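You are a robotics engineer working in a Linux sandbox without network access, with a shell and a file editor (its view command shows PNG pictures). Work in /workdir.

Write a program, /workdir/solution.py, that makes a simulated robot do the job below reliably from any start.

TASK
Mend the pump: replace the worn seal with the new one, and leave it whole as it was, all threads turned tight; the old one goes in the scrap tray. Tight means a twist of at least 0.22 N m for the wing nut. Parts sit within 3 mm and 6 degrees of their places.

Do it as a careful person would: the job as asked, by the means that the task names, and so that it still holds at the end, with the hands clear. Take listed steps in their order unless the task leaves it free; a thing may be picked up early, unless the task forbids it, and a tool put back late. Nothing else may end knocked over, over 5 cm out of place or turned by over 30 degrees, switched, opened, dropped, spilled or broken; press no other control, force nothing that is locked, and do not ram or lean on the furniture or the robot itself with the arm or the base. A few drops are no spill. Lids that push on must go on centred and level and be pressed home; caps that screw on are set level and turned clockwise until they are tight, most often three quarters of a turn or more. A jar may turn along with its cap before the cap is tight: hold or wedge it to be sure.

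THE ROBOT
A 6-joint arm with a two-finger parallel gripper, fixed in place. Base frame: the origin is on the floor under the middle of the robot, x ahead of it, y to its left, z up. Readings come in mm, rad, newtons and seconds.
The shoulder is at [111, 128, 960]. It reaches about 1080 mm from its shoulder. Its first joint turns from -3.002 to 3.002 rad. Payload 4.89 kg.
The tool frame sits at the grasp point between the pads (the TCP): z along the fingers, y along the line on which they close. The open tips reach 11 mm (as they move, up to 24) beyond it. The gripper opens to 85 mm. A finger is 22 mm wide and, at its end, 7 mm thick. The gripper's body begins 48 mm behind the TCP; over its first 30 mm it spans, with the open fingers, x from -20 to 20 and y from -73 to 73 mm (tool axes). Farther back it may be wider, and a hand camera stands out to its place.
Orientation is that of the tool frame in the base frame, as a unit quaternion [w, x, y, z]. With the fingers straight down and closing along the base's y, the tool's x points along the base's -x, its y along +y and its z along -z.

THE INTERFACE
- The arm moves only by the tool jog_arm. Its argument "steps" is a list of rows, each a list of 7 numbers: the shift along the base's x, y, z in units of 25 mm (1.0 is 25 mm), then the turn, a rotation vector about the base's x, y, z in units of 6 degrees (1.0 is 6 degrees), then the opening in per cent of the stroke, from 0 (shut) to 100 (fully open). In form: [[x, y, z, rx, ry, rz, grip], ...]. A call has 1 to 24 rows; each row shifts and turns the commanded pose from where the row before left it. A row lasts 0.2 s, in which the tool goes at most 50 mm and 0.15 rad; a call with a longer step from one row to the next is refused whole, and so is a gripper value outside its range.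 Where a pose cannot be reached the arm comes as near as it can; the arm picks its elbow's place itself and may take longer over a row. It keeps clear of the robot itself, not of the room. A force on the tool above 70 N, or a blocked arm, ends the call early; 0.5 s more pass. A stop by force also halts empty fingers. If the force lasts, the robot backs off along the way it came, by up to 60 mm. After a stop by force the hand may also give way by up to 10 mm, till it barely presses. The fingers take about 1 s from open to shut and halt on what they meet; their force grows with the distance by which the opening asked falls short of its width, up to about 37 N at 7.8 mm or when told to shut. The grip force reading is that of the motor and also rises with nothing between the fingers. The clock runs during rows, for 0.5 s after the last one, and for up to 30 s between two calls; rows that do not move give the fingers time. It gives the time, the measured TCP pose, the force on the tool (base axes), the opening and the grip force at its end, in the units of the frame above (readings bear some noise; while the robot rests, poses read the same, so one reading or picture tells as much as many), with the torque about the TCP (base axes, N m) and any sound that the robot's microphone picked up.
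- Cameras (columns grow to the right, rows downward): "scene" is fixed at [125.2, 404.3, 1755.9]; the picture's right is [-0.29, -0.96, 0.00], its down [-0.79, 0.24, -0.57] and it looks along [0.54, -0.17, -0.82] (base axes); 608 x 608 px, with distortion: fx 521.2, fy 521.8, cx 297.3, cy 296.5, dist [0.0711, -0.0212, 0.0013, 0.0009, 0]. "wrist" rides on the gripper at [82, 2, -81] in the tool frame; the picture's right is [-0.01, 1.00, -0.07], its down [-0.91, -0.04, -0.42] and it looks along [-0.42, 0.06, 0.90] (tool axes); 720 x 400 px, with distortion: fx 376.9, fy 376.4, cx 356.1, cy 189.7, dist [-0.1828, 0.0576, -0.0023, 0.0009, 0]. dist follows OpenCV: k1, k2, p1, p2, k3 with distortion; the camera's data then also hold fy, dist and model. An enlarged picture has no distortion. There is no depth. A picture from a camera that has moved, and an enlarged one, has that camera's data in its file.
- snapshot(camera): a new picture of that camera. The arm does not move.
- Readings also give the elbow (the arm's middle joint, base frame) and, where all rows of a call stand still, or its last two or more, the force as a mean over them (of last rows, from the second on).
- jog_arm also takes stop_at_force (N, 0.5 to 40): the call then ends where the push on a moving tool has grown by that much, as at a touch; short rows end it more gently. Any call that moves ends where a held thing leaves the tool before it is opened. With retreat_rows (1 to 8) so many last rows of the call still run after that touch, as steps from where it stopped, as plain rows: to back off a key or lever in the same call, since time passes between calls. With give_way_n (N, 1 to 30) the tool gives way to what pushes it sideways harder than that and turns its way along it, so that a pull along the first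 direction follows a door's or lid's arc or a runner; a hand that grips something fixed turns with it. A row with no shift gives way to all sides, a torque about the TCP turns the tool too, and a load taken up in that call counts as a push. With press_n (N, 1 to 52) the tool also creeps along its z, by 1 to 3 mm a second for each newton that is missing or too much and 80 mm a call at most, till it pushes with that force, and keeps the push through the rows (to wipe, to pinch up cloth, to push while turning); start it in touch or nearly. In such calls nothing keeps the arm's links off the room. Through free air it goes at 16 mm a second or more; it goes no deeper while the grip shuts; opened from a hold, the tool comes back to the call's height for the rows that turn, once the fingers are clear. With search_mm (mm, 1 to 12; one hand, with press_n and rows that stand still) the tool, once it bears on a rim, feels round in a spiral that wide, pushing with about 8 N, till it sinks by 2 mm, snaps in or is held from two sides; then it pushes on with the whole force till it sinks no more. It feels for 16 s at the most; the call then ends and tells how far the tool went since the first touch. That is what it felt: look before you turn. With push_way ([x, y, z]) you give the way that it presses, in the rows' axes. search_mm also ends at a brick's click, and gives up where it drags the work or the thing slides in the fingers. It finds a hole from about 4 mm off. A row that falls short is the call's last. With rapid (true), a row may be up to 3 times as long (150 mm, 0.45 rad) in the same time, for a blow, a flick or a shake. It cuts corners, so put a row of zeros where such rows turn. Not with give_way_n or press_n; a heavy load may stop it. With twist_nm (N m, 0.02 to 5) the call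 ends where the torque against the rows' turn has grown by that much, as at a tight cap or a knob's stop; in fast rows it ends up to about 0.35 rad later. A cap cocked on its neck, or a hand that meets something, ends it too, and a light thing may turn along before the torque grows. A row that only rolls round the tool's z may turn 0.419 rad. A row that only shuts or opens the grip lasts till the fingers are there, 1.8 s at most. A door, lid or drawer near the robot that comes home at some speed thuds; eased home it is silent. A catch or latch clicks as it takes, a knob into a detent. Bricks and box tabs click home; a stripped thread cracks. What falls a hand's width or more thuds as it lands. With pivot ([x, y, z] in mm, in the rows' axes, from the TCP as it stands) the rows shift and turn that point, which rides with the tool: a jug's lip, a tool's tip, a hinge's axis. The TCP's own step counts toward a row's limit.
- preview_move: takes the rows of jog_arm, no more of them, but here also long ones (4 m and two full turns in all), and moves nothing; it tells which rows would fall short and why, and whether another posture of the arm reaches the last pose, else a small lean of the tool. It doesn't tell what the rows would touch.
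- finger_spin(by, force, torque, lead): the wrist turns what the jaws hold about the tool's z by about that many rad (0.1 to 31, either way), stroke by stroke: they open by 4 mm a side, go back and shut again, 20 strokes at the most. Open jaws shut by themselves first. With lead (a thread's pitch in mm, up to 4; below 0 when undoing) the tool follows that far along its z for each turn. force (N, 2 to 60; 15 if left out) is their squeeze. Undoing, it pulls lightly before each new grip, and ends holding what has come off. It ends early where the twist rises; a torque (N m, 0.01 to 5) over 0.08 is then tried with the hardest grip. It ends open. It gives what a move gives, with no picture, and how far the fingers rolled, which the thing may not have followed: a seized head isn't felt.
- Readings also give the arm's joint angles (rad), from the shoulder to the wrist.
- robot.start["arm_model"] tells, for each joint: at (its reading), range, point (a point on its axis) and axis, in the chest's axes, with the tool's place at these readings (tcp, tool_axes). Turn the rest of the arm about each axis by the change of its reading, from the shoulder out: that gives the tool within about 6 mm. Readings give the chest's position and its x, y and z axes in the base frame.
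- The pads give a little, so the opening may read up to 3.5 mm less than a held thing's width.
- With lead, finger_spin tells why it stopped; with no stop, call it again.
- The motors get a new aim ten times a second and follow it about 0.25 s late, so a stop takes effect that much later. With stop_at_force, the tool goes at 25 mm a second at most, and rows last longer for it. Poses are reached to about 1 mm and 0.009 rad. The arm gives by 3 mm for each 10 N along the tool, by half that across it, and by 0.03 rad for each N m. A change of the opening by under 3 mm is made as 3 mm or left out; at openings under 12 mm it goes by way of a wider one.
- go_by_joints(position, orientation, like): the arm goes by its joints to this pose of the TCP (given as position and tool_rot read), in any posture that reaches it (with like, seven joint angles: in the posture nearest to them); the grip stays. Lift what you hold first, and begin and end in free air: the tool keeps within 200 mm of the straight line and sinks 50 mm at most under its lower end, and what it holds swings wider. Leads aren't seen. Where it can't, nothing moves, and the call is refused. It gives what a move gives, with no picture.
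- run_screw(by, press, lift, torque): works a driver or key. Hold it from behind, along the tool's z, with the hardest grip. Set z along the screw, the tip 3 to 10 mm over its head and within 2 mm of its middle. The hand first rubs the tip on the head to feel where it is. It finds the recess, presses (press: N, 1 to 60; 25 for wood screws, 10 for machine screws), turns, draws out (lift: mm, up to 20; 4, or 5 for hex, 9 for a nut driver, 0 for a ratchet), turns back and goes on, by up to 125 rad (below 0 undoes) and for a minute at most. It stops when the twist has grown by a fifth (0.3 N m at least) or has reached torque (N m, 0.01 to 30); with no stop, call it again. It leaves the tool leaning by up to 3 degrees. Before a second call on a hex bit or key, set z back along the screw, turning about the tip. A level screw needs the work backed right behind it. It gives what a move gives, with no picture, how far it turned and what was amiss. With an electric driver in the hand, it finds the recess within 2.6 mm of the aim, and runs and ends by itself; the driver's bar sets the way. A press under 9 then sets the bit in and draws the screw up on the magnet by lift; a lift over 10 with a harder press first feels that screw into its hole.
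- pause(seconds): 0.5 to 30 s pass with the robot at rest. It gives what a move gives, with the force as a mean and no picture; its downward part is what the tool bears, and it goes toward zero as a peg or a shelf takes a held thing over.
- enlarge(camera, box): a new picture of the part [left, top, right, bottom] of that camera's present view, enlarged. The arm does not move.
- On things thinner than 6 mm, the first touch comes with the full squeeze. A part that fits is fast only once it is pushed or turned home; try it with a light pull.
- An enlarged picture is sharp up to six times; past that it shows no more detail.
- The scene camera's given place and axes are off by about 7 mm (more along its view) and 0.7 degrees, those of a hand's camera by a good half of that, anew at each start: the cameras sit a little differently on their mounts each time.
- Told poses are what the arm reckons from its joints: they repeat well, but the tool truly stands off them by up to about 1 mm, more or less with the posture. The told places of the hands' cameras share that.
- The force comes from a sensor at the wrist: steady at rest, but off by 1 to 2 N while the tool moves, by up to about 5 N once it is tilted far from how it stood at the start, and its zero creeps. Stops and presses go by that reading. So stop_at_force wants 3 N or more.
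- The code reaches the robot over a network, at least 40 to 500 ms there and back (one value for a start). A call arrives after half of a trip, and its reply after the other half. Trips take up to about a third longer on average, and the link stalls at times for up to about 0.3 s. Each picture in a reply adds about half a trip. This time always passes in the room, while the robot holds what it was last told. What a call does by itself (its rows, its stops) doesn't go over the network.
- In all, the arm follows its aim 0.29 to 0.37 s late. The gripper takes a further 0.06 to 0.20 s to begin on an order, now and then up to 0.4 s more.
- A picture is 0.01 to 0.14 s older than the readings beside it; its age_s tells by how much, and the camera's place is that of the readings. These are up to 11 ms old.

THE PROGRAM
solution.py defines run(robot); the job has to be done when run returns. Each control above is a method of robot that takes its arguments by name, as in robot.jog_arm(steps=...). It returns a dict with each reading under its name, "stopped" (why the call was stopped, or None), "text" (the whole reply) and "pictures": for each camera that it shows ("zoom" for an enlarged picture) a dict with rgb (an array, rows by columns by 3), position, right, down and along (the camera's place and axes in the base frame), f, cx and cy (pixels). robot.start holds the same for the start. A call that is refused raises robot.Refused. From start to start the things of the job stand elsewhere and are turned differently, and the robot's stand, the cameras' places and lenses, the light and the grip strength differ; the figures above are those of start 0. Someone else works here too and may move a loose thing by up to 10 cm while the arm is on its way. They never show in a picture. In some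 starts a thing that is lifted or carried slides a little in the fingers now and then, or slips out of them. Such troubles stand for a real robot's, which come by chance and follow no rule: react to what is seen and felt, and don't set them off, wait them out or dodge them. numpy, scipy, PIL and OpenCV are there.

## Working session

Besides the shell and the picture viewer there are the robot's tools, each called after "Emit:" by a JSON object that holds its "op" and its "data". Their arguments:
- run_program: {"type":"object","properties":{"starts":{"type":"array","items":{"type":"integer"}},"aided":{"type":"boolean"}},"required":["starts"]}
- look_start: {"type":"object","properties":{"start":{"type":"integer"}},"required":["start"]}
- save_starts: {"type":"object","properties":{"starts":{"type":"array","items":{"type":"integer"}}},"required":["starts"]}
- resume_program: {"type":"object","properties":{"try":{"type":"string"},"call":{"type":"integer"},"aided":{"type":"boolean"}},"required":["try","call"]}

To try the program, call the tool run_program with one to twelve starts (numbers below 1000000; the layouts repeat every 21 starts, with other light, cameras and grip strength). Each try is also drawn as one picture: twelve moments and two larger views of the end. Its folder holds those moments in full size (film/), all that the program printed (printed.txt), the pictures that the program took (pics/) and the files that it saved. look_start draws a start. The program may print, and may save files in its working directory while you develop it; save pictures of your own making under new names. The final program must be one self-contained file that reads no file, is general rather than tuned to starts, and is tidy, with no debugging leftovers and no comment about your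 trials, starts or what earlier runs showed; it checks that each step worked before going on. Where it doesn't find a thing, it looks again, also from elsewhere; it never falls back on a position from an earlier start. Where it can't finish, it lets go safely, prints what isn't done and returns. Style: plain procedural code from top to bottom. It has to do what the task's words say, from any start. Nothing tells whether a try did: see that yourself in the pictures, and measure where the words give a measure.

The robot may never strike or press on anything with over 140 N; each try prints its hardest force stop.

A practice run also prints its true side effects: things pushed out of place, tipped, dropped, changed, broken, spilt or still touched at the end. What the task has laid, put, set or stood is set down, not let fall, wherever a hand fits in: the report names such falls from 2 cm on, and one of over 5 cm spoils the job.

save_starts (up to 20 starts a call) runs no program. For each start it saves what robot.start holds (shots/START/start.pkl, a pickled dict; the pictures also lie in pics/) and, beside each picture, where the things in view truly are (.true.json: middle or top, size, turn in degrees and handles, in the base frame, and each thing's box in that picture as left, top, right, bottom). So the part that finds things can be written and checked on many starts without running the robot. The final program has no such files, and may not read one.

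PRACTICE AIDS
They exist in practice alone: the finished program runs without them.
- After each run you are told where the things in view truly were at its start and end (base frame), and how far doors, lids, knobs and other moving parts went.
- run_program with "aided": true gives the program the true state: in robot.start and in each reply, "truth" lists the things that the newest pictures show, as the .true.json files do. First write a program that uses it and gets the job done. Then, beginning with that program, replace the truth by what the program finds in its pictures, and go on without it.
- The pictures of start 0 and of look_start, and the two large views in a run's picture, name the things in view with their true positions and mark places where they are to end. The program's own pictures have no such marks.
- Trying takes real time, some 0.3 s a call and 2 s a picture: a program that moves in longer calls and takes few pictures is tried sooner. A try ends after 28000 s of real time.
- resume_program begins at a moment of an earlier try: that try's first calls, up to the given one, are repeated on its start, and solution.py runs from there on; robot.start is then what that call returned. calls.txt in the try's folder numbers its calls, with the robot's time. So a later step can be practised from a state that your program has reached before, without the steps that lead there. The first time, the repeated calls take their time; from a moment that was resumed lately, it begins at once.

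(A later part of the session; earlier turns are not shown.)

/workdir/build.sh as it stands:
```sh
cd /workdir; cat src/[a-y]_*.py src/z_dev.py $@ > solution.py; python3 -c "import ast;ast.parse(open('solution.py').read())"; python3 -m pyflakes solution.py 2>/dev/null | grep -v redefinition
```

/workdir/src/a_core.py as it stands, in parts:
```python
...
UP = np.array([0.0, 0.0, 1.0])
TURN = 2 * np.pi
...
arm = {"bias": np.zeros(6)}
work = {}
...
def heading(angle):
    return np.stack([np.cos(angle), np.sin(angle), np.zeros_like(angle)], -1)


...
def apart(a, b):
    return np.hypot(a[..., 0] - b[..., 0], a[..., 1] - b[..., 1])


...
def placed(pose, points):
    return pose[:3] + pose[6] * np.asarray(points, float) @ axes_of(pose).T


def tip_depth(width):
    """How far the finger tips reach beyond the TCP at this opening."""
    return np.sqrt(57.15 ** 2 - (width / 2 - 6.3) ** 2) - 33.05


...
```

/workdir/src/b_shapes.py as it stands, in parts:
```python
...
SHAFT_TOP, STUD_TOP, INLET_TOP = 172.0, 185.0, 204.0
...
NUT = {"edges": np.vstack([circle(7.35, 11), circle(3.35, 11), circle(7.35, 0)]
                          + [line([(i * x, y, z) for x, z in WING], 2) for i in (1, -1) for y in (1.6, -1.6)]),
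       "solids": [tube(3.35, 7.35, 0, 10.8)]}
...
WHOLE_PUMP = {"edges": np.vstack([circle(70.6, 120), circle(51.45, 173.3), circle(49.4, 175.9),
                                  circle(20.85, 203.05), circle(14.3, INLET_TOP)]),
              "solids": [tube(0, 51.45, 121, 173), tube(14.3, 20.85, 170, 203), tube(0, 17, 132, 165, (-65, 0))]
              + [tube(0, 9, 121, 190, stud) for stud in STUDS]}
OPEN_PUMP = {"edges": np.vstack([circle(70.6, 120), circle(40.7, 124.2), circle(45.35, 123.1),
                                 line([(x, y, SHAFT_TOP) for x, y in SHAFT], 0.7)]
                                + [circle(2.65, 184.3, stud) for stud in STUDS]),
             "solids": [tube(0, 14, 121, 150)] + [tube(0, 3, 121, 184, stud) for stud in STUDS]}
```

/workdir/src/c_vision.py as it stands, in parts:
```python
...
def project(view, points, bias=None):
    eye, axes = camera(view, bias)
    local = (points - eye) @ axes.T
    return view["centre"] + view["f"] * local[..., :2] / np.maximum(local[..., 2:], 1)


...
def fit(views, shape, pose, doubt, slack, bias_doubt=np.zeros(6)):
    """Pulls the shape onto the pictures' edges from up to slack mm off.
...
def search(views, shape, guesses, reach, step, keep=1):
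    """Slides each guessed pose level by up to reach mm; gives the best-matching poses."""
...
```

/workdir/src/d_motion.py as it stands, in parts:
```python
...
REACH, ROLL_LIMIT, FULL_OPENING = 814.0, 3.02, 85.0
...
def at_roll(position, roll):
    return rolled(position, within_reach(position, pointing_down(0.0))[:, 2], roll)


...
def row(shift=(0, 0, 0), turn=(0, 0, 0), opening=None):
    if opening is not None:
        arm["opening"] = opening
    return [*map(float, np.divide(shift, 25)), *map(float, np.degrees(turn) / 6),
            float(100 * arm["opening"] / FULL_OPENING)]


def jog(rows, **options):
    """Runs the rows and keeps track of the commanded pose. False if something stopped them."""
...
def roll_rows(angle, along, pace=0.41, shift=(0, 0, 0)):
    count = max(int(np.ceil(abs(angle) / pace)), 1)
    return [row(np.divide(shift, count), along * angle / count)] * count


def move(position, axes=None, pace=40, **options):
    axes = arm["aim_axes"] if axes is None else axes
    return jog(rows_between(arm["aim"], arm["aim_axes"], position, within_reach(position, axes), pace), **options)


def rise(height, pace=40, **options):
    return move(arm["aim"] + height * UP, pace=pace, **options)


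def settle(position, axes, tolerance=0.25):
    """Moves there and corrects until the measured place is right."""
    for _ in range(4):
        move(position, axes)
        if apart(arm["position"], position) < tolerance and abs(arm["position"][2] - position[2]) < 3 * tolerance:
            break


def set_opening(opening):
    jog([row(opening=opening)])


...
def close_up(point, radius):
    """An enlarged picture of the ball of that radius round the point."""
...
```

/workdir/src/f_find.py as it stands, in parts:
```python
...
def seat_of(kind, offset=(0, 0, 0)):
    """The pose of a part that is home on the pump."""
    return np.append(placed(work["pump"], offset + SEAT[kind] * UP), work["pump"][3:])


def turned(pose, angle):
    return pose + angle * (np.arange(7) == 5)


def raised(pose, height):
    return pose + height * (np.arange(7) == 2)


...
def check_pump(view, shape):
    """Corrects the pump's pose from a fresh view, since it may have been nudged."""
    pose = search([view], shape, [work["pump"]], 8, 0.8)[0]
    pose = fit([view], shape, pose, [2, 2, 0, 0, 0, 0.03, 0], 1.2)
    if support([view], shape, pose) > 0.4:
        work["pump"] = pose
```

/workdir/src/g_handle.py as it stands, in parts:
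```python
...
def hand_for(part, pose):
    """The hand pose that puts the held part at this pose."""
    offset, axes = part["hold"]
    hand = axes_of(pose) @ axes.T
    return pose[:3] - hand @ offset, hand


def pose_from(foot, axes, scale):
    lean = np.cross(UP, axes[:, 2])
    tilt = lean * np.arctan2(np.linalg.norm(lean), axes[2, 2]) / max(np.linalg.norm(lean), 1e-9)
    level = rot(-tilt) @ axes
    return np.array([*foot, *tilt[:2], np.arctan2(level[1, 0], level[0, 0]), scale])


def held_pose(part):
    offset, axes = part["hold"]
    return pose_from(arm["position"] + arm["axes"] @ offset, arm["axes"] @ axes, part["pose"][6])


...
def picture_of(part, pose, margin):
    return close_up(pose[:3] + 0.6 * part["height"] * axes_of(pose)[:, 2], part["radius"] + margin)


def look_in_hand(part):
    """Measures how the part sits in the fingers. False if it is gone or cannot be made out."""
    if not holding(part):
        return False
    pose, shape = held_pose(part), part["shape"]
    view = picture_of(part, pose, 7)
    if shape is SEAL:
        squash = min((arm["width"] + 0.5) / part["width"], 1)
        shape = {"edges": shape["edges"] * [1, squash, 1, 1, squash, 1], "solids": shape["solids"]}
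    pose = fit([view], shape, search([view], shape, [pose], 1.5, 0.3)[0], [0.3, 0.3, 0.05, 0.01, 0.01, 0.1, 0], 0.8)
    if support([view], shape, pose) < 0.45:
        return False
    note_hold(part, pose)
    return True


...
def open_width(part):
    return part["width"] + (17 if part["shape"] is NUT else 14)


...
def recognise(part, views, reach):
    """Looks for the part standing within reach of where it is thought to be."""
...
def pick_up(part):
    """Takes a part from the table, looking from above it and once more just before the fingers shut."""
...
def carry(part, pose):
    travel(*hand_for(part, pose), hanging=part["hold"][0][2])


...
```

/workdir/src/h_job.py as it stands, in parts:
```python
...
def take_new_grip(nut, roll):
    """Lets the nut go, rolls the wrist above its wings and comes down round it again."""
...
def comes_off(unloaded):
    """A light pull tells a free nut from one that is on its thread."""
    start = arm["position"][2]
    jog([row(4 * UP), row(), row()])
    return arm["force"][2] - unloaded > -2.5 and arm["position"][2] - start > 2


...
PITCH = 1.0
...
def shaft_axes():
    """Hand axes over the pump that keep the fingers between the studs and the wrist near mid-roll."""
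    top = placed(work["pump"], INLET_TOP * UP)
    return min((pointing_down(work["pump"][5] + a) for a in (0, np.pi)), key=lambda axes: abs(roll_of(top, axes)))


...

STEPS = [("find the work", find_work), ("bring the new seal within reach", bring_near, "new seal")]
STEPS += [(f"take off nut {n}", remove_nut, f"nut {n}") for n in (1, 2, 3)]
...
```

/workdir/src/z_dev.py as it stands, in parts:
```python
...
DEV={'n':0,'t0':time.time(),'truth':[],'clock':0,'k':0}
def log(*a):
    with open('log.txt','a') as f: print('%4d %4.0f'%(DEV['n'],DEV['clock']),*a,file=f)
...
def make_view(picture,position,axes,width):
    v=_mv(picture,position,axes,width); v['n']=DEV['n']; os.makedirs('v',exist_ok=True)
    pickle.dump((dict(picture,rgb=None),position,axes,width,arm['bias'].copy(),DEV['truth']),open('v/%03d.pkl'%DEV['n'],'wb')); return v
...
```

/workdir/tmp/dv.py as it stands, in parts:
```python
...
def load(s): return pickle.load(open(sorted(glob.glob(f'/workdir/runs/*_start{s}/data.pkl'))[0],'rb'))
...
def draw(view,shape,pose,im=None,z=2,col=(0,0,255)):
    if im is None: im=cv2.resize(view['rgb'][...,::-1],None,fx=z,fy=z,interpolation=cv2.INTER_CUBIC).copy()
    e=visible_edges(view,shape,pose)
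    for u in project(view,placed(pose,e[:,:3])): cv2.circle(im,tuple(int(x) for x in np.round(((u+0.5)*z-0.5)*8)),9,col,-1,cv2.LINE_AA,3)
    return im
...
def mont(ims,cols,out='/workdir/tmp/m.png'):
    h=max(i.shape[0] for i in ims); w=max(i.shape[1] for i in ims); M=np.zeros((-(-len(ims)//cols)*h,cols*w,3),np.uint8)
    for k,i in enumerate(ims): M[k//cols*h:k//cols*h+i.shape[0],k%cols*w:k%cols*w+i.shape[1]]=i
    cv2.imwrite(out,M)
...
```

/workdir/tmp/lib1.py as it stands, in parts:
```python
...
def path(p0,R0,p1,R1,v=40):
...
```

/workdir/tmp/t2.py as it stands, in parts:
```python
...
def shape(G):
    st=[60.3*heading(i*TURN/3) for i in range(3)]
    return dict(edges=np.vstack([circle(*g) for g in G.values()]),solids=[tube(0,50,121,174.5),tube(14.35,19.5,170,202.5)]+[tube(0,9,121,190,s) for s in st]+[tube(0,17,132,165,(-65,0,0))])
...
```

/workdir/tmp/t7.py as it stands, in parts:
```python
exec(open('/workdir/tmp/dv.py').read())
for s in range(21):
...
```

```bash
cd /workdir; grep -h "CHECKPOINT 9" runs/012_*/log.txt; grep -h -A0 " pump \[" runs/012_*/log.txt | cut -c1-130; grep touch_inlet runs/012_start10/log.txt | cut -c1-220 | tail -4; grep -v "unscrew<\|take_new" runs/012_start10/log.txt | grep "SEE" | tail -32 | sed 's/<[a-z_<]* / /' | cut -c1-150; grep -h "comes_off" runs/012_start4/log.txt | cut -c1-150
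```

```text
 208  448 === CHECKPOINT 9 call 208 rt 487 end
 230  452 === CHECKPOINT 9 call 230 rt 533 end
 230  431 === CHECKPOINT 9 call 230 rt 466 end
 232  428 === CHECKPOINT 9 call 232 rt 462 end
  31   58 pump [604.99 413.72 741.93   0.     0.     0.35   1.04] bias [ 0.69 -0.46  6.79] [-0.37 -0.1  -0.13] tray [724.   580.  
--
  31   52 pump [665.15 572.88 745.68   0.     0.     1.18   0.93] bias [ 1.54 -1.69 -7.7 ] [-0.29 -0.28  0.18] tray [428.   732.  
--
  31   53 pump [841.1  -23.51 730.98   0.     0.     0.79   0.99] bias [3.31 4.18 0.78] [ 0.02 -0.36  0.67] tray [772.   208.   73
--
  31   50 pump [801.69 425.57 742.82   0.     0.     0.31   0.89] bias [ 0.15  2.38 -6.15] [-0.24 -0.09  0.2 ] tray [660.   580.  
  28   48 move<touch_inlet<measure_pump [679.9 583.5 958.7] ln 0.1 rl 1.50 F [0.2, 0.0, 1.4] T [0.02, 0.01, 0.02] w 0.0 stopped in row 13: the force on the tool changed by as much as was asked; the commanded pose now lie
  29   49 move<rise<touch_inlet [679.6 583.4 960.7] ln 0.1 rl 1.50 F [0.1, -0.1, 0.6] T [0.01, 0.04, 0.0] w 0.0 
  30   51 move<rise<touch_inlet [679.6 583.5 958.5] ln 0.1 rl 1.50 F [0.3, -0.1, 1.1] T [0.03, 0.03, 0.0] w 0.0 stopped in row 8: the force on the tool changed by as much as was asked; the commanded pose now lies on the 
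  31   52 move<rise<touch_inlet [678.9 583.5 998.6] ln 0.2 rl 1.50 F [0.1, -0.3, -0.5] T [0.07, 0.03, -0.04] w 0.0 
  13   16   SEE spot_pump<find_work<<module> WHOLE_PUMP [9, 11, 7] [921.88 456.76 753.73] [0. 0. 0.] k 0.844 sup 0.23
  15   22   SEE circle_pump WHOLE_PUMP [15] [672.59 574.14 737.88] [0. 0. 0.] k 0.932 sup 0.78
  17   27   SEE circle_pump WHOLE_PUMP [17] [658.89 575.14 738.36] [0. 0. 0.] k 0.932 sup 0.72
  19   30   SEE circle_pump WHOLE_PUMP [19] [665.57 579.44 738.33] [0. 0. 0.] k 0.932 sup 0.82
  21   33   SEE circle_pump WHOLE_PUMP [21] [671.64 574.01 738.17] [0. 0. 0.] k 0.932 sup 0.82
  23   36   SEE circle_pump WHOLE_PUMP [23] [668.3  567.09 738.36] [0. 0. 0.] k 0.932 sup 0.78
  25   38   SEE circle_pump WHOLE_PUMP [25] [660.16 568.75 738.72] [0. 0. 0.] k 0.932 sup 0.77
  25   38   SEE calibrate WHOLE_PUMP [15, 17, 19, 21, 23, 25] [665.14 572.88 739.63] [0. 0. 0.] k 0.927 sup 0.78
  25   38   SEE calibrate WHOLE_PUMP [15, 17, 19, 21, 23, 25] [665.14 572.87 738.78] [0. 0. 0.] k 0.927 sup 0.78
  25   38   SEE calibrate WHOLE_PUMP [15, 17, 19, 21, 23, 25] [665.14 572.78 731.88] [0. 0. 0.] k 0.962 sup 0.47
  60  134   SEE look_in_hand NUT [60] [537.98 507.01 770.94] [   0.03   -0.21 -150.27] k 0.927 sup 0.43
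 135  334   SEE look_in_hand NUT [135] [663.01 431.96 770.66] [  -0.22   -0.14 -104.44] k 0.927 sup 0.50
 143  345   SEE check_pump WHOLE_PUMP [143] [665.18 572.78 745.68] [ 0.    0.   67.61] k 0.927 sup 0.78
 144  345   SEE recognise CASING [144] [665.28 572.75 857.82] [ 0.    0.   67.78] k 0.926 sup 0.57
 147  349   SEE recognise CASING [147] [665.33 572.66 858.03] [ 0.    0.   68.16] k 0.925 sup 0.61
 153  354   SEE look_in_hand CASING [153] [664.83 572.93 858.03] [ 0.    0.11 68.54] k 0.925 sup 0.60
 158  363   SEE look_in_hand CASING [158] [751.74 323.91 771.53] [-0.02 -0.05 14.77] k 0.925 sup 0.65
 166  375   SEE check_pump OPEN_PUMP [166] [664.96 573.07 745.68] [ 0.    0.   67.74] k 0.927 sup 0.62
 167  375   SEE recognise IMPELLER [167] [665.01 572.93 887.39] [ 0.    0.   67.87] k 0.923 sup 0.86
 170  379   SEE recognise IMPELLER [170] [665.1  572.74 887.74] [ 0.    0.   67.45] k 0.923 sup 0.77
 173  382   SEE look_in_hand IMPELLER [173] [664.93 572.86 887.73] [ 0.08  0.13 67.41] k 0.923 sup 0.86
 178  389   SEE look_in_hand IMPELLER [178] [564.23 407.94 770.33] [-0.32 -0.09 30.25] k 0.923 sup 0.76
 186  399   SEE check_pump OPEN_PUMP [186] [665.21 573.06 745.68] [ 0.   0.  67.8] k 0.927 sup 0.74
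 187  399   SEE recognise SPRING [187] [665.15 572.99 874.13] [ 0.   0.  67.8] k 0.925 sup 0.84
 190  402   SEE recognise SPRING [190] [665.39 572.89 873.95] [ 0.    0.   67.77] k 0.922 sup 0.88
 196  408   SEE look_in_hand SPRING [196] [665.63 572.91 873.97] [   0.42    0.05 -112.35] k 0.922 sup 0.90
 201  416   SEE look_in_hand SPRING [201] [564.42 700.45 770.48] [   0.04   -0.38 -135.  ] k 0.922 sup 0.96
 209  426   SEE check_pump OPEN_PUMP [209] [664.92 572.97 745.68] [ 0.    0.   67.84] k 0.927 sup 0.76
 210  426   SEE recognise SEAL [210] [664.82 573.06 860.88] [ 0.    0.   67.85] k 0.924 sup 0.85
 213  429   SEE recognise SEAL [213] [665.02 573.02 860.83] [ 0.    0.   67.84] k 0.930 sup 0.74
 219  435   SEE look_in_hand SEAL [219] [665.28 572.91 860.82] [  -0.28    0.34 -112.16] k 0.930 sup 0.78
 226  446   SEE look_in_hand SEAL [226] [431.11 735.54 774.3 ] [  -0.5     0.19 -120.12] k 0.930 sup 0.97
  69  138 comes_off<unscrew<remove_nut [851.5 441.6 929.7] ln 2.9 rl -3.02 F [-0.9, -1.36, -5.6] T [0.08, 0.01, 0.03] w 12.0 
  73  151 comes_off<unscrew<remove_nut [851.2 441.6 934.1] ln 2.9 rl -3.02 F [0.56, -0.32, 0.5] T [0.01, 0.03, 0.0] w 12.0 
  77  163 comes_off<unscrew<remove_nut [851.4 442.  934.9] ln 2.9 rl -3.02 F [0.4, -0.41, -0.01] T [0.08, 0.07, -0.01] w 12.0 
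 102  221 comes_off<unscrew<remove_nut [761.8 461.8 929. ] ln 0.2 rl -3.01 F [0.36, -0.51, -5.94] T [0.11, -0.02, 0.03] w 12.0 
 106  234 comes_off<unscrew<remove_nut [762.2 461.4 933.7] ln 0.1 rl -3.02 F [0.15, -0.64, 0.54] T [0.09, 0.01, -0.02] w 12.0 
 131  292 comes_off<unscrew<remove_nut [790.4 373.2 929.2] ln 0.1 rl -3.02 F [0.84, -0.36, -5.71] T [0.08, 0.06, 0.03] w 12.0 
 135  305 comes_off<unscrew<remove_nut [790.6 373.  934.1] ln 0.2 rl -3.02 F [0.14, -0.5, 0.21] T [0.11, 0.06, -0.02] w 12.0 
```

```bash
cd /workdir && cat >> tmp/dv.py <<'E'
def runview(run,n):
    d=glob.glob(f'/workdir/runs/{run}')[0]
    pic,P,R,w,b,tr=pickle.load(open(f'{d}/v/{n:03d}.pkl','rb')); pic['rgb']=cv2.imread(glob.glob(f'{d}/pics/{n:03d}_*.png')[0])[...,::-1].copy()
    arm['bias']=b; v=make_view(pic,P,R,w); v['truth']=tr; v['n']=n; return v
def sees(run):
    out=[]; f=open(glob.glob(f'/workdir/runs/{run}')[0]+'/sees.pkl','rb')
    while True:
        try: out.append(pickle.load(f))
        except EOFError: return out
def label(im,t): cv2.putText(im,t,(4,14),0,0.45,(0,255,255),1,cv2.LINE_AA); return im
E
cat > tmp/see.py <<'E'
exec(open('/workdir/tmp/dv.py').read())
# usage: see.py cols size run:n,n,... ; size 0 = whole picture
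ims=[]; size=int(sys.argv[2])
for a in sys.argv[3:]:
    run,ns=a.split(':'); run=run.replace('_','_start'); S=sees(run)
    for n in map(int,ns.split(',')):
        v=runview(run,n); s=[x for x in S if x[0]==n]; im=v['rgb'][...,::-1].copy()
        for x in s[-1:]: im=draw(v,x[2],x[3],im,z=1)
        if size>0:
            u=project(v,placed(s[-1][3],s[-1][2]['edges'][:,:3].mean(0)))[0] if s else 360
            u=int(np.clip(u-200,0,im.shape[1]-400)); im=cv2.resize(im[:,u:u+400],(size,size),interpolation=cv2.INTER_AREA)
        elif size<0: im=cv2.resize(im,(-size,-size*5//9),interpolation=cv2.INTER_AREA)
        ims.append(label(im,f'{run} {n} '+('%.2f'%s[-1][4] if s else '')))
mont(ims,int(sys.argv[1]))
E
grep -h "SEE.*NUT" runs/012_*/log.txt | sed 's/<[a-z_<]* / /' | cut -c1-130; sed -n '/^  6[6-9] /p;/^  7[0-9] /p' runs/012_start4/log.txt | cut -c1-150; python3 tmp/see.py 6 300 $(for s in 0 3 4 10; do echo 012_$s:$(grep -h "SEE.*NUT" runs/012_start$s/log.txt | awk '{print $1}' | paste -sd,); done)
```

```text
  54  130   SEE look_in_hand NUT [54] [664.91 436.13 947.12] [-0.04 -0.27 19.12] k 1.038 sup 0.51
  58  139   SEE look_in_hand NUT [58] [454.83 472.56 766.72] [  -0.35    0.   -149.15] k 1.038 sup 0.44
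  87  223   SEE look_in_hand NUT [87] [557.28 453.92 946.93] [-0.01 -0.31 24.11] k 1.038 sup 0.48
  91  231   SEE look_in_hand NUT [91] [474.99 552.45 767.03] [  -0.21    0.21 -134.37] k 1.038 sup 0.48
 119  312   SEE look_in_hand NUT [119] [594.95 352.19 946.94] [ 0.2  -0.41 14.59] k 1.038 sup 0.50
 123  321   SEE look_in_hand NUT [123] [693.31 260.01 766.44] [  -0.15    0.2  -164.16] k 1.038 sup 0.31
  56  126   SEE look_in_hand NUT [56] [688.16 625.66 932.96] [ 0.3  -0.1  28.93] k 0.927 sup 0.45
  60  134   SEE look_in_hand NUT [60] [537.98 507.01 770.94] [   0.03   -0.21 -150.27] k 0.927 sup 0.43
  96  233   SEE look_in_hand NUT [96] [610.63 566.42 933.06] [ 0.14  0.05 28.38] k 0.927 sup 0.50
 131  327   SEE look_in_hand NUT [131] [699.58 529.23 931.47] [-0.28 -0.17 25.31] k 0.927 sup 0.58
 135  334   SEE look_in_hand NUT [135] [663.01 431.96 770.66] [  -0.22   -0.14 -104.44] k 0.927 sup 0.50
  74  154   SEE look_in_hand NUT [74] [884.87  18.97 926.92] [ -0.18  -0.22 -14.39] k 0.993 sup 0.54
  78  161   SEE look_in_hand NUT [78] [908.05 162.96 756.02] [  -0.3     0.23 -179.09] k 0.993 sup 0.48
 106  232   SEE look_in_hand NUT [106] [784.18  -7.95 927.03] [  0.01  -0.2  -17.66] k 0.993 sup 0.59
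 110  240   SEE look_in_hand NUT [110] [669.01 111.29 755.42] [  0.11   0.26 180.19] k 0.993 sup 0.50
 138  310   SEE look_in_hand NUT [138] [857.78 -81.24 927.13] [ -0.29  -0.12 -21.64] k 0.993 sup 0.56
 142  319   SEE look_in_hand NUT [142] [636.66 184.87 756.02] [  0.05   0.18 164.85] k 0.993 sup 0.48
  79  164   SEE look_in_hand NUT [79] [853.19 442.45 920.1 ] [ 1.11 -2.48 14.58] k 0.887 sup 0.46
  83  172   SEE look_in_hand NUT [83] [658.75 423.55 767.46] [   0.19   -0.38 -148.02] k 0.887 sup 0.46
 108  236   SEE look_in_hand NUT [108] [762.78 461.8  920.15] [-0.16 -0.31 18.08] k 0.887 sup 0.43
 112  242   SEE look_in_hand NUT [112] [827.67 286.63 768.15] [  -0.4    -0.04 -104.39] k 0.887 sup 0.40
 137  307   SEE look_in_hand NUT [137] [791.17 373.09 919.75] [-0.08 -0.5  12.17] k 0.887 sup 0.45
 141  313   SEE look_in_hand NUT [141] [671.58 347.08 767.75] [  -0.19   -0.11 -102.91] k 0.887 sup 0.47
  66  131 take_new_grip<unscrew<remove_nut [852.  441.7 952.3] ln 3.9 rl 3.03 F [-0.3, -0.2, -0.1] T [0.05, -0.04, -0.01] w 30.0 
  67  132 move<take_new_grip<unscrew [851.4 442.  928.4] ln 3.0 rl 3.02 F [0.5, -0.5, 0.2] T [0.06, 0.06, 0.02] w 30.0 
  68  136 unscrew<remove_nut<<module> [851.4 441.5 929.6] ln 3.1 rl -3.02 F [1.4, -0.2, 2.7] T [0.21, 0.15, -0.03] w 12.0 
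  69  138 comes_off<unscrew<remove_nut [851.5 441.6 929.7] ln 2.9 rl -3.02 F [-0.9, -1.36, -5.6] T [0.08, 0.01, 0.03] w 12.0 
  70  143 take_new_grip<unscrew<remove_nut [851.8 441.7 958.2] ln 3.8 rl 3.02 F [0.6, -0.6, 0.8] T [0.07, 0.1, 0.0] w 30.0 
  71  145 move<take_new_grip<unscrew [852.  441.4 930.2] ln 3.0 rl 3.02 F [0.2, 0.0, 1.0] T [0.01, 0.05, 0.01] w 30.0 
  72  149 unscrew<remove_nut<<module> [851.3 441.9 932.2] ln 3.0 rl -3.03 F [1.7, -0.1, 5.0] T [0.08, 0.11, -0.01] w 12.0 
  73  151 comes_off<unscrew<remove_nut [851.2 441.6 934.1] ln 2.9 rl -3.02 F [0.56, -0.32, 0.5] T [0.01, 0.03, 0.0] w 12.0 
  74  155 take_new_grip<unscrew<remove_nut [851.5 441.6 959.1] ln 4.1 rl 3.02 F [0.6, 0.2, -0.1] T [-0.02, 0.1, -0.01] w 30.4 
  75  157 move<take_new_grip<unscrew [851.2 441.7 930.7] ln 3.0 rl 3.02 F [0.4, -0.3, 0.2] T [0.05, 0.08, 0.01] w 30.0 
  76  161 unscrew<remove_nut<<module> [851.2 441.5 930.6] ln 2.8 rl -3.02 F [1.0, -0.8, 0.6] T [0.12, 0.05, 0.0] w 12.0 
  77  163 comes_off<unscrew<remove_nut [851.4 442.  934.9] ln 2.9 rl -3.02 F [0.4, -0.41, -0.01] T [0.08, 0.07, -0.01] w 12.0 
  78  164 move<rise<unscrew [851.8 442.  946.1] ln 3.1 rl -3.02 F [0.7, -0.6, 0.7] T [0.1, 0.08, 0.01] w 12.0 
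  79  164   SEE look_in_hand<unscrew<remove_nut NUT [79] [853.19 442.45 920.1 ] [ 1.11 -2.48 14.58] k 0.887 sup 0.46Traceback (most recent call last):
  File "/workdir/tmp/see.py", line 7, in <module>
    v=runview(run,n); s=[x for x in S if x[0]==n]; im=v['rgb'][...,::-1].copy()
  File "<string>", line 43, in runview
IndexError: list index out of range
```

View /workdir/tmp/m.png

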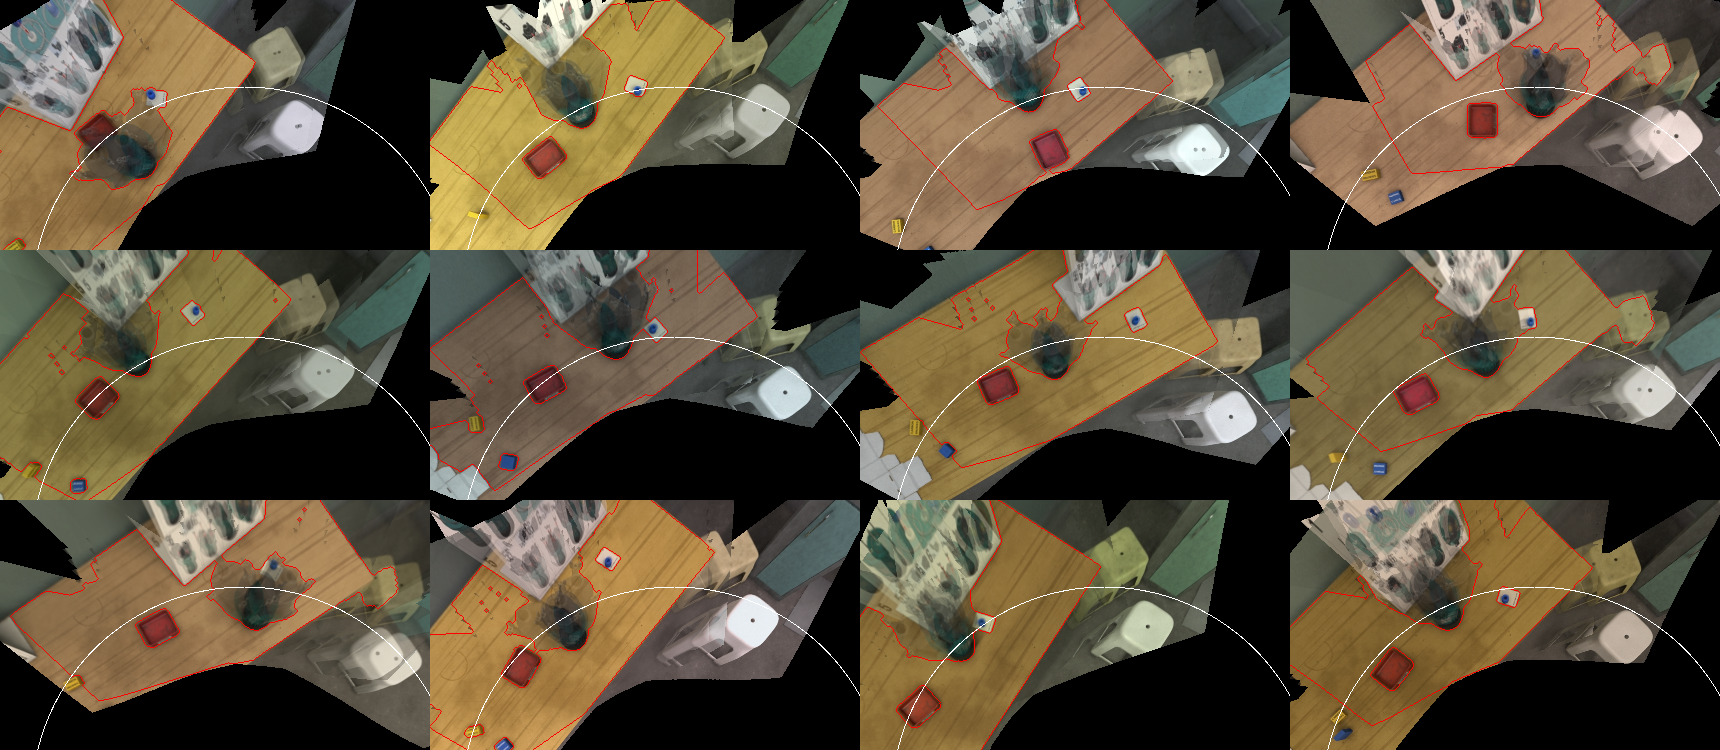

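```bash
cd /workdir && ls runs/012_start0/pics | grep png | tr '\n' ' '; echo; ls runs/012_start0/v | tr '\n' ' '; echo; tail -3 runs/012_start0/calls.txt | cut -c1-150; df -h /workdir | tail -1; du -sh runs/012_start0
```

```text
000_scene.png 000_wrist.png 003_wrist.png 006_wrist.png 008_wrist.png 011_wrist.png 013_wrist.png 016_wrist.png 019_zoom.png 022_zoom.png 024_zoom.png 027_zoom.png 029_zoom.png 032_zoom.png 073_zoom.png 078_zoom.png 114_zoom.png 119_zoom.png 152_zoom.png 156_zoom.png 165_zoom.png 166_zoom.png 169_zoom.png 172_zoom.png 178_zoom.png 187_zoom.png 188_zoom.png 191_zoom.png 194_zoom.png 207_zoom.png 208_zoom.png 211_zoom.png 214_zoom.png 220_zoom.png 228_zoom.png 229_zoom.png 232_zoom.png 236_zoom.png 241_wrist.png 243_zoom.png 
003.pkl 005.pkl 007.pkl 009.pkl 011.pkl 013.pkl 015.pkl 017.pkl 019.pkl 021.pkl 023.pkl 025.pkl 054.pkl 058.pkl 087.pkl 091.pkl 119.pkl 123.pkl 131.pkl 132.pkl 135.pkl 138.pkl 143.pkl 151.pkl 152.pkl 155.pkl 158.pkl 170.pkl 171.pkl 174.pkl 177.pkl 182.pkl 190.pkl 191.pkl 194.pkl 197.pkl 202.pkl 204.pkl 
206 445.1 s jog_arm
207 446.6 s jog_arm
208 448.0 s jog_arm
/dev/vda        252G  2.0G   80G   3% /
29M	runs/012_start0
```

```bash
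cd /workdir && python3 - <<'E'
s=open('tmp/dv.py').read()
s=s.replace("pic['rgb']=cv2.imread(glob.glob(f'{d}/pics/{n:03d}_*.png')[0])","L=sorted(int(f[:-4]) for f in os.listdir(f'{d}/v')); pic['rgb']=cv2.imread(sorted(glob.glob(f'{d}/pics/*.png'),key=lambda f:(int(os.path.basename(f).split('_')[0]),f))[L.index(n)-len(L)])")
open('tmp/dv.py','w').write(s)
E
python3 tmp/see.py 6 300 $(for s in 0 3 4 10; do echo 012_$s:$(grep -h "SEE.*NUT" runs/012_start$s/log.txt | awk '{print $1}' | paste -sd,); done)
```

```text
(no output)
```

View /workdir/tmp/m.png

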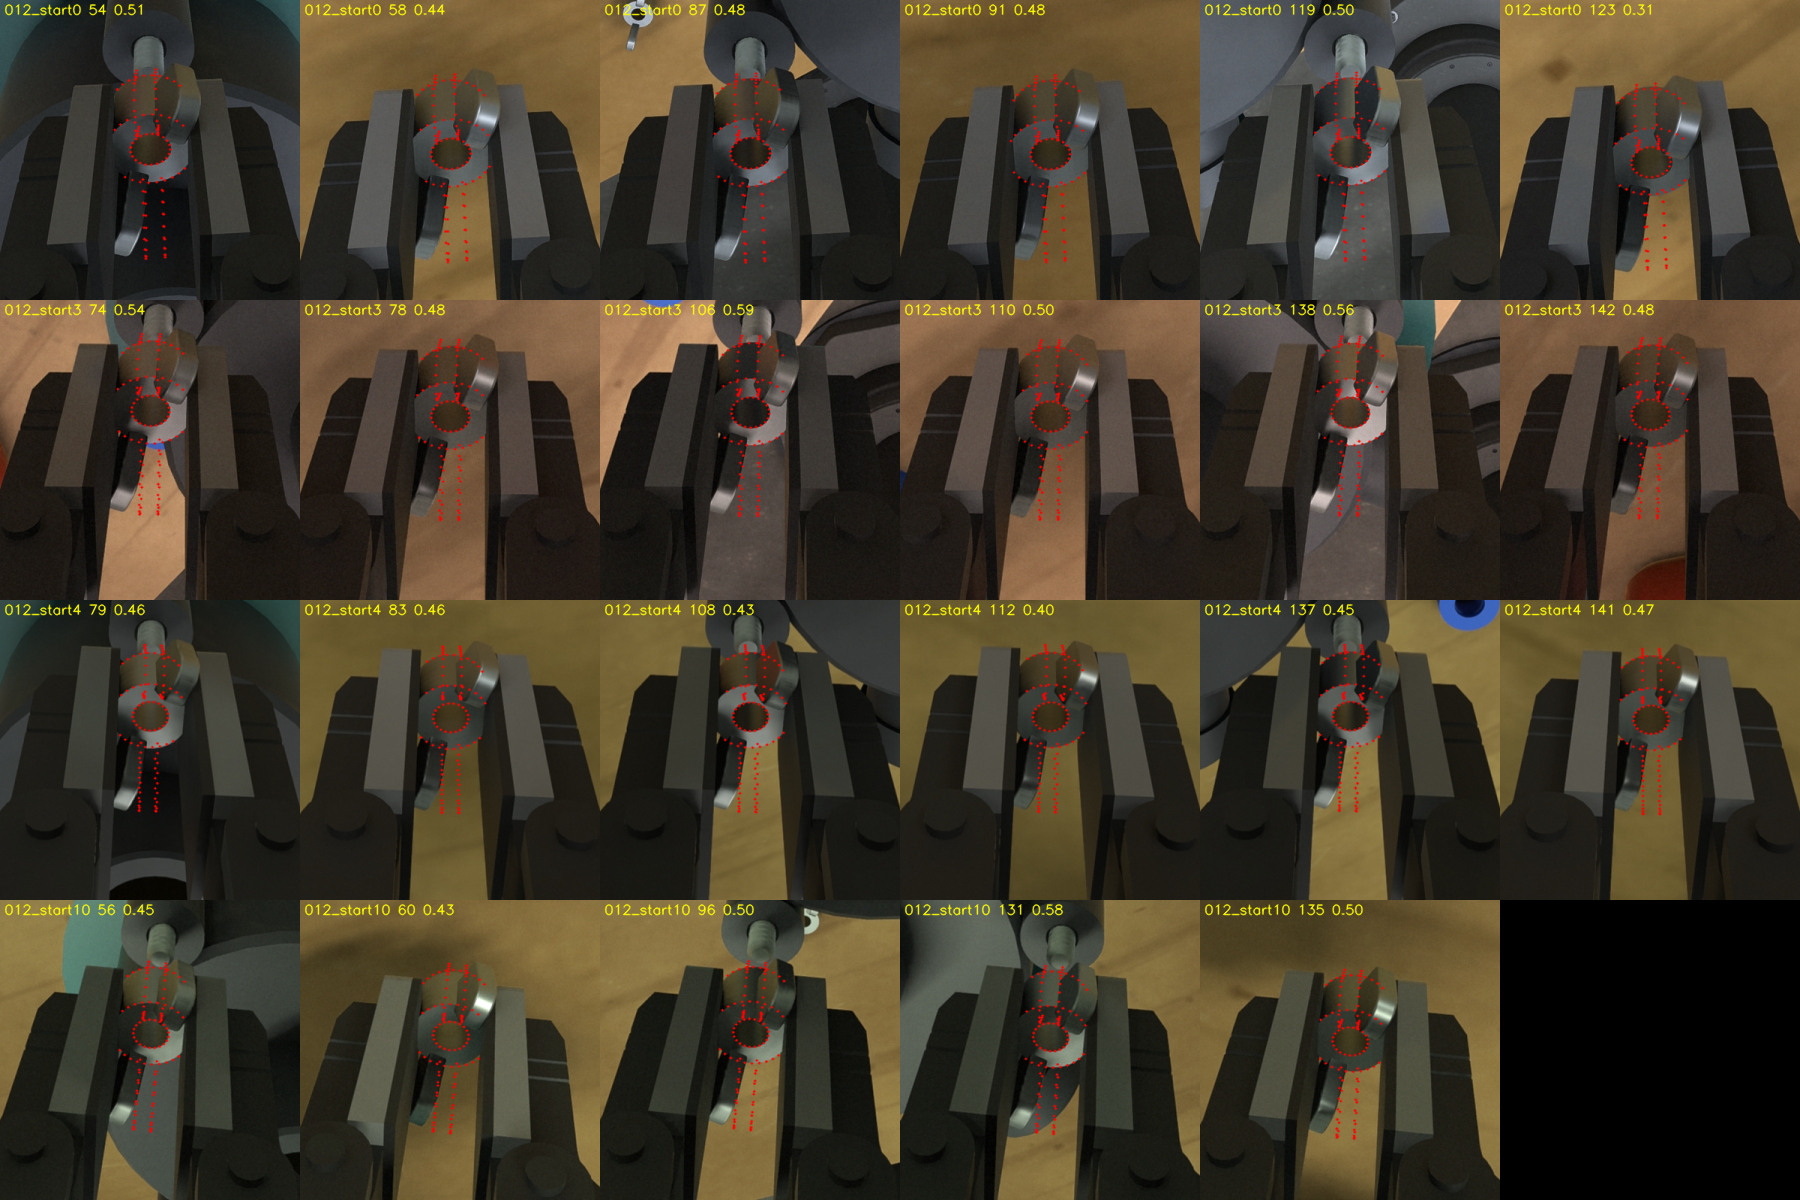

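```bash
cd /workdir && python3 - <<'E'
s=open('src/g_handle.py').read()
s=s.replace('''    pose = fit([view], shape, search([view], shape, [pose], 1.5, 0.3)[0], [0.3, 0.3, 0.05, 0.01, 0.01, 0.1, 0], 0.8)
''','''    guesses = [turned(pose, yaw) for yaw in (np.arange(-5, 6) * 0.09 if shape is NUT else [0])]
    pose = fit([view], shape, search([view], shape, guesses, 1.5, 0.3)[0], [0.3, 0.3, 0.05, 0.01, 0.01, 0.1, 0], 0.8)
''')
open('src/g_handle.py','w').write(s)
s=open('src/h_job.py').read()
s=s.replace('''    start = arm["position"][2]
    jog([row(4 * UP), row(), row()])
    return arm["force"][2] - unloaded > -2.5 and arm["position"][2] - start > 2
''','''    start = arm["position"][2]
    jog([row((4 + 0.3 * max(arm["force"][2] - unloaded, 0)) * UP), row(), row()])
    return arm["force"][2] - unloaded > -2.5 and arm["position"][2] - start > 1.5
''')
s=s.replace('''STEPS = [("find''','''NUDGES = [np.zeros(3)] + [r * heading(i * TURN / n) for r, n in ((0.5, 4), (0.9, 6), (1.5, 8)) for i in range(n)]


def lower_over(part, goal, entry, sink, force):
    """Lowers the held part over a pin whose top is at the height entry, trying beside it until it sinks that far."""
    for nudge in NUDGES:
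        aim = goal + np.append(nudge, np.zeros(4))
        settle(*hand_for(part, raised(aim, entry + 2 - goal[2])))
        move(*hand_for(part, raised(aim, -2)), pace=1.5, stop_at_force=force)
        log('held',held_pose(part)-goal, 'entry',entry-goal[2])
        if held_pose(part)[2] < entry - sink:
            return True
        rise(entry + 4 - held_pose(part)[2], pace=4)
        look_in_hand(part)
    return False


def press_seal(seal):
    """Presses the seal home with the finger tips on either side of the shaft."""
    top, opening = seat_of("seal")[:3] + seal["height"] * UP, 16 * seal["pose"][6]
    rise(seal["height"] + 4, pace=10)
    set_opening(opening)
    settle(np.append(top[:2], arm["aim"][2]), shaft_axes(), 0.4)
    move(top + (tip_depth(opening) - 2) * UP, pace=2, stop_at_force=6)
    for force in (10,20, 35, 50):
        jog([row()] * 8, press_n=force)
        log('tips above', arm["position"][2] - tip_depth(opening) - top[2])
    rise(20, pace=5)
    rise(40)


def fit_part(name):
    part, kind = work["parts"][name], name.split()[-1]
    pick_up(part)
    entry = placed(work["pump"], (STUD_TOP if kind == "casing" else SHAFT_TOP) * UP)[2]
    turn = 0
    if kind in ("seal", "spring"):
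        turn = pose_from(UP, shaft_axes() @ part["hold"][1], 1)[5] - work["pump"][5]
    goal = turned(seat_of(kind), turn)
    carry(part, raised(goal, entry + 30 - goal[2]))
    look_in_hand(part)
    if kind != "casing":
        check_pump(close_up(placed(work["pump"], 145 * UP), 85), OPEN_PUMP)
    goal = turned(seat_of(kind), turn)
    if not lower_over(part, goal, entry, 4, 8 if kind == "seal" else 6):
        raise RuntimeError(f"the {name} does not go on")
    for force in (12,18):
        if held_pose(part)[2] > goal[2] + 1:
            move(*hand_for(part, raised(goal, -6)), pace=1.5, stop_at_force=force)
            log('held',held_pose(part)-goal)
    look_in_hand(part)
    set_opening(open_width(part))
    part["place"], part["pose"] = "pump", goal
    if kind == "seal":
        press_seal(part)
    arm["opening"] = 60
    move(placed(work["pump"], INLET_TOP * UP) + 45 * UP, shaft_axes())
    check_pump(close_up(placed(work["pump"], 145 * UP), 85), WHOLE_PUMP if kind == "casing" else OPEN_PUMP)
    recognise(part, [picture_of(part, goal, 7)], 2)


def fit_nut(name):
    nut = work["parts"][name]
    pick_up(nut)
    entry = placed(work["pump"], STUD_TOP * UP)[2]
    goal = seat_of("nut", nut["stud"])
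    goal[5] = pose_from(UP, at_roll(goal[:3] + 35 * UP, 0.04 - ROLL_LIMIT) @ nut["hold"][1], 1)[5]
    carry(nut, raised(goal, entry + 22 - goal[2]))
    look_in_hand(nut)
    close_up(goal[:3], 22)
    unloaded = arm["force"][2]
    lower_over(nut, goal, entry, 1, 4.5)
    nut["pose"] = raised(goal, held_pose(nut)[2] - goal[2])
    for stroke in range(10):
        if stroke<5:
            jog([row(opening=0)] + roll_rows(ROLL_LIMIT - arm["roll"], arm["aim_axes"][:, 2], shift=-PITCH * UP * (1 + (stroke == 0))), twist_nm=0.15)
        else:
            set_opening(0)
            jog(roll_rows(ROLL_LIMIT - arm["roll"], arm["aim_axes"][:, 2], 0.127, shift=-PITCH * UP), twist_nm=0.1)
        stopped = arm["stopped"]
        nut["pose"][2] -= PITCH * (arm["roll"] + ROLL_LIMIT) / (2 * ROLL_LIMIT)
        view = picture_of(nut, nut["pose"], 7)
        log('est',nut["pose"][2]-goal[2],[(t['centre'],t['yaw'],t['tilt'],t['foot_top_z']) for t in DEV['truth'] if t['name']=='wing nut' and apart(np.array(t['centre']),goal)<15],goal[2])
        if stopped:
            for i in range(12):
                jog(roll_rows(0.04, arm["aim_axes"][:, 2], 0.02) + [row()] * 2)
                if arm["torque"][2] > 0.4 or arm["roll"]>3.0: break
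            if arm["roll"]<=3.0: break
        if stroke == 0:
            log('comes off', comes_off(unloaded)); jog([row(-4*UP)])
        take_new_grip(nut, -ROLL_LIMIT)
    set_opening(open_width(nut))
    rise(40)
    nut["place"] = "pump"
    picture_of(nut, goal, 7)
    log('end',[(t['centre'],t['yaw'],t['tilt'],t['foot_top_z']) for t in DEV['truth'] if t['name']=='wing nut' and apart(np.array(t['centre']),goal)<15])


STEPS = [("find''')
s+='''STEPS += [(f"fit the {name}", fit_part, name) for name in ("new seal", "spring", "impeller", "casing")]
STEPS += [(f"fit and tighten nut {n}", fit_nut, f"nut {n}") for n in (3, 2, 1)]
'''
open('src/h_job.py','w').write(s)
E
sh build.sh
```

```text
(no output)
```

Emit:
{"op": "resume_program", "data": {"try": "012_start0", "call": 208, "aided": true}}

```text
start 0: the program ran to its end; ended at 625 s after 140 calls; force stops 0; side effects: pp seal is still touched; picture: runs/013_start0/film.png
truly, at the start (base frame, mm): pool pump motor middle [609.0, 415.0, 838.0], turned -69.0 degrees; new seal middle [874.0, 371.0, 752.0], turned 120.0 degrees; brass impeller middle [605.0, 414.0, 911.0], turned -69.0 degrees; pump casing middle [600.0, 412.0, 910.0], turned -69.0 degrees; wing nut middle [664.0, 436.0, 935.0], turned -69.0 degrees; wing nut middle [557.0, 454.0, 936.0], turned 61.0 degrees; wing nut middle [595.0, 352.0, 935.0], turned -69.0 degrees; tray top [722.0, 578.0, 746.0], turned -50.0 degrees
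truly, at the end (base frame, mm): pool pump motor middle [609.0, 415.0, 838.0], turned -69.0 degrees; new seal middle [606.0, 412.0, 931.0], turned 125.0 degrees; seal spring middle [772.0, 324.0, 749.0], turned -15.0 degrees; brass impeller middle [797.0, 232.0, 753.0], turned -90.0 degrees; pump casing middle [452.0, 696.0, 785.0], turned -45.0 degrees; wing nut middle [456.0, 473.0, 753.0], turned 7.0 degrees; wing nut middle [475.0, 553.0, 753.0], turned -158.0 degrees; wing nut middle [692.0, 260.0, 753.0], turned -8.0 degrees; worn seal middle [724.0, 583.0, 753.0], turned -60.0 degrees; tray top [722.0, 578.0, 746.0], turned -50.0 degrees; scrap tray middle [722.0, 578.0, 754.0], turned -50.0 degrees; seal card middle [863.0, 353.0, 743.0], turned -6.0 degrees
Traceback (most recent call last):
  File "solution.py", line 1164, in run
    STEPS[i][1](*STEPS[i][2:])
    ~~~~~~~~~~~^^^^^^^^^^^^^^^
  File "solution.py", line 1055, in fit_part
    raise RuntimeError(f"the {name} does not go on")
RuntimeError: the new seal does not go on
```

```bash
cd /workdir && cat > tmp/L <<'E'
#!/bin/bash
# usage: L run from to [width]
awk -v a=$2 -v b=$3 '$1>=a && $1<=b' /workdir/runs/${1/_/_start}/log.txt | sed -E 's/<<module>//; s/move<//; s/ +/ /g; s/\[ /[/g; s/, /,/g; s/stopped in row ([0-9]+): the force on the tool changed.*/STOP\1/; s/([a-z_]+<[a-z_]+)<[a-z_]+/\1/' | cut -c1-${4:-150}
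E
chmod +x tmp/L; tmp/L 013_0 208 246; python3 tmp/see.py 5 360 013_0:$(grep "SEE" runs/013_start0/log.txt | awk '{print $1}' | head -10| paste -sd,)
```

```text
 208 0 restored /workdir/runs/012_start0/ck09.pkl
 209 450 travel<pick_up [722.2 582.8 1000.8] ln 2.1 rl 0.05 F [0.4,-0.3,-0.3] T [0.05,0.05,0.0] w 44.0 
 210 452 travel<pick_up [872.3 372. 1000.2] ln 4.2 rl 0.01 F [-0.5,-0.1,0.3] T [0.01,-0.07,0.02] w 44.0 
 211 454 travel<pick_up [872.4 372.5 819.8] ln 0.2 rl 0.01 F [0.7,-0.3,0.1] T [0.05,0.06,0.0] w 44.0 
 212 454 SEE recognise<pick_up SEAL [212] [873.76 371.38 743.93] [0. 0. 20.3] k 1.039 sup 0.97
 213 456 pick_up<fit_part [874.1 371.8 786.5] ln 0.2 rl 0.01 F [0.1,-0.1,-0.2] T [0.02,-0.01,0.02] w 44.0 
 214 458 pick_up<fit_part [874. 371.7 769.9] ln 0.2 rl 0.01 F [0.3,-0.1,0.2] T [0.03,0.02,0.01] w 44.0 
 215 458 SEE recognise<pick_up SEAL [215] [873.49 371.04 744.64] [0. 0. 20.36] k 1.037 sup 0.99
 216 460 settle<pick_up [873.9 371.5 770.8] ln 0.2 rl 0.01 F [0.2,-0.1,0.4] T [0.04,0.01,0.01] w 44.0 
 217 461 settle<pick_up [873.8 371. 770.8] ln 0.4 rl 0.01 F [0.1,-0.2,0.1] T [0.04,-0.01,0.01] w 44.0 
 218 462 set_opening<close_on [873.8 371. 770.9] ln 0.4 rl 0.01 F [0.28,-0.13,0.21] T [0.05,-0.02,0.0] w 25.2 
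 219 462 SEE look_in_hand<close_on SEAL [219] [873.28 370.78 744.63] [-0.04 0.45 -165. ] k 1.037 sup 0.99
 220 464 rise<pick_up [873.8 370.9 790.9] ln 0.4 rl 0.01 F [0.7,-0.4,-0.6] T [0.07,0.09,-0.01] w 25.2 
 221 467 travel<carry [872.5 370.6 1001. ] ln 4.4 rl 0.01 F [0.8,0.1,-0.2] T [0.0,0.09,0.01] w 25.2 
 222 469 travel<carry [605.2 414.3 1001.9] ln 0.6 rl 0.10 F [0.4,0.2,0.1] T [-0.01,0.04,0.0] w 25.2 
 223 470 travel<carry [605.5 414. 976.6] ln 0.4 rl 0.10 F [0.2,-0.1,-0.2] T [0.01,0.0,0.01] w 25.2 
 224 470 SEE look_in_hand<fit_part SEAL [224] [604.88 413.82 950.33] [0.14 0.24 -160.16] k 1.037 sup 0.89
 225 470 SEE check_pump<fit_part OPEN_PUMP [225] [605.01 413.63 741.93] [0. 0. 20.35] k 1.038 sup 0.79
 226 472 settle<lower_over [605.4 413.2 948.6] ln 0.4 rl 0.10 F [0.2,0.1,-0.4] T [0.0,0.02,0.01] w 25.2 
 227 474 settle<lower_over [605.6 414.4 948.9] ln 0.4 rl 0.10 F [0.1,-0.1,0.2] T [0.04,-0.01,0.03] w 25.2 
 228 475 settle<lower_over [605.6 414.3 948.9] ln 0.4 rl 0.10 F [0.4,0.3,0.0] T [-0.02,0.03,0.02] w 25.2 
 229 476 settle<lower_over [605.7 414.3 948.8] ln 0.9 rl 0.10 F [0.4,0.1,-0.2] T [0.01,0.04,0.01] w 25.2 
 230 478 lower_over<fit_part [605.4 413.9 944.9] ln 0.9 rl 0.10 F [0.2,0.1,-0.2] T [0.04,0.06,0.01] w 25.2 STOP7
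 230 478 held [0. 0.03 47.69 -0. -0. -0. -0. ] entry 49.50362084938297
 231 479 rise<lower_over [605.1 413.5 950.7] ln 0.9 rl 0.10 F [0.2,-0.1,-0.7] T [0.02,0.02,0.01] w 25.2 
 232 479 SEE look_in_hand<lower_over SEAL [232] [605.16 413.53 924.42] [-0.08 -0.21 -160. ] k 1.037 sup 0.87
 233 481 settle<lower_over [605.4 413.7 948.8] ln 0.9 rl 0.10 F [0.0,-0.5,0.1] T [0.08,-0.02,0.02] w 25.2 
 234 483 lower_over<fit_part [605.1 414.1 945. ] ln 0.9 rl 0.10 F [0.5,-0.2,0.5] T [0.07,0.04,0.03] w 25.2 STOP7
 234 483 held [0.15 0.5 47.79 -0. -0. 0. -0. ] entry 49.50362084938297
 235 485 rise<lower_over [606. 413.5 950.3] ln 0.8 rl 0.10 F [0.4,-0.2,-0.1] T [0.03,0.02,-0.01] w 25.2 
 236 485 SEE look_in_hand<lower_over SEAL [236] [605.46 413.29 924.02] [-0.12 -0.06 -160.03] k 1.037 sup 0.91
 237 486 settle<lower_over [605.7 413.4 949.1] ln 0.9 rl 0.10 F [0.1,-0.4,0.0] T [0.08,0.0,0.0] w 25.2 
 238 487 settle<lower_over [605.8 414.4 948.3] ln 0.4 rl 0.10 F [0.0,-0.2,0.0] T [0.05,-0.01,0.02] w 25.2 
 239 489 settle<lower_over [605.9 414.4 948.3] ln 0.4 rl 0.10 F [0.2,-0.6,0.1] T [0.1,0.0,0.02] w 25.2 
 240 490 settle<lower_over [605.9 414.4 948.3] ln 0.4 rl 0.10 F [0.3,0.0,-0.2] T [0.02,0.03,0.01] w 25.2 
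 241 492 lower_over<fit_part [605.8 414.1 945.1] ln 0.4 rl 0.10 F [-0.2,-0.4,0.1] T [0.02,-0.03,0.01] w 25.2 STOP7
 241 492 held [0.09 0.29 47.89 -0. 0.01 0. -0. ] entry 49.50362084938297
 242 493 rise<lower_over [605.5 414.3 950.9] ln 0.4 rl 0.10 F [-0.1,0.3,-0.3] T [-0.02,-0.05,0.0] w 25.2 
 243 493 SEE look_in_hand<lower_over SEAL [243] [605.17 414.13 924.64] [0.03 0.3 -160.11] k 1.037 sup 0.91
 244 495 settle<lower_over [604.8 414.5 948.4] ln 0.9 rl 0.10 F [-0.2,0.0,-0.1] T [0.0,-0.05,0.01] w 25.2 
 245 496 settle<lower_over [604.7 414.5 948.3] ln 0.9 rl 0.10 F [-0.1,-0.1,0.1] T [0.02,-0.02,0.02] w 25.2 
 246 497 settle<lower_over [604.4 413.5 948.8] ln 0.9 rl 0.10 F [0.1,0.1,-0.2] T [0.0,0.0,0.01] w 25.2 
```

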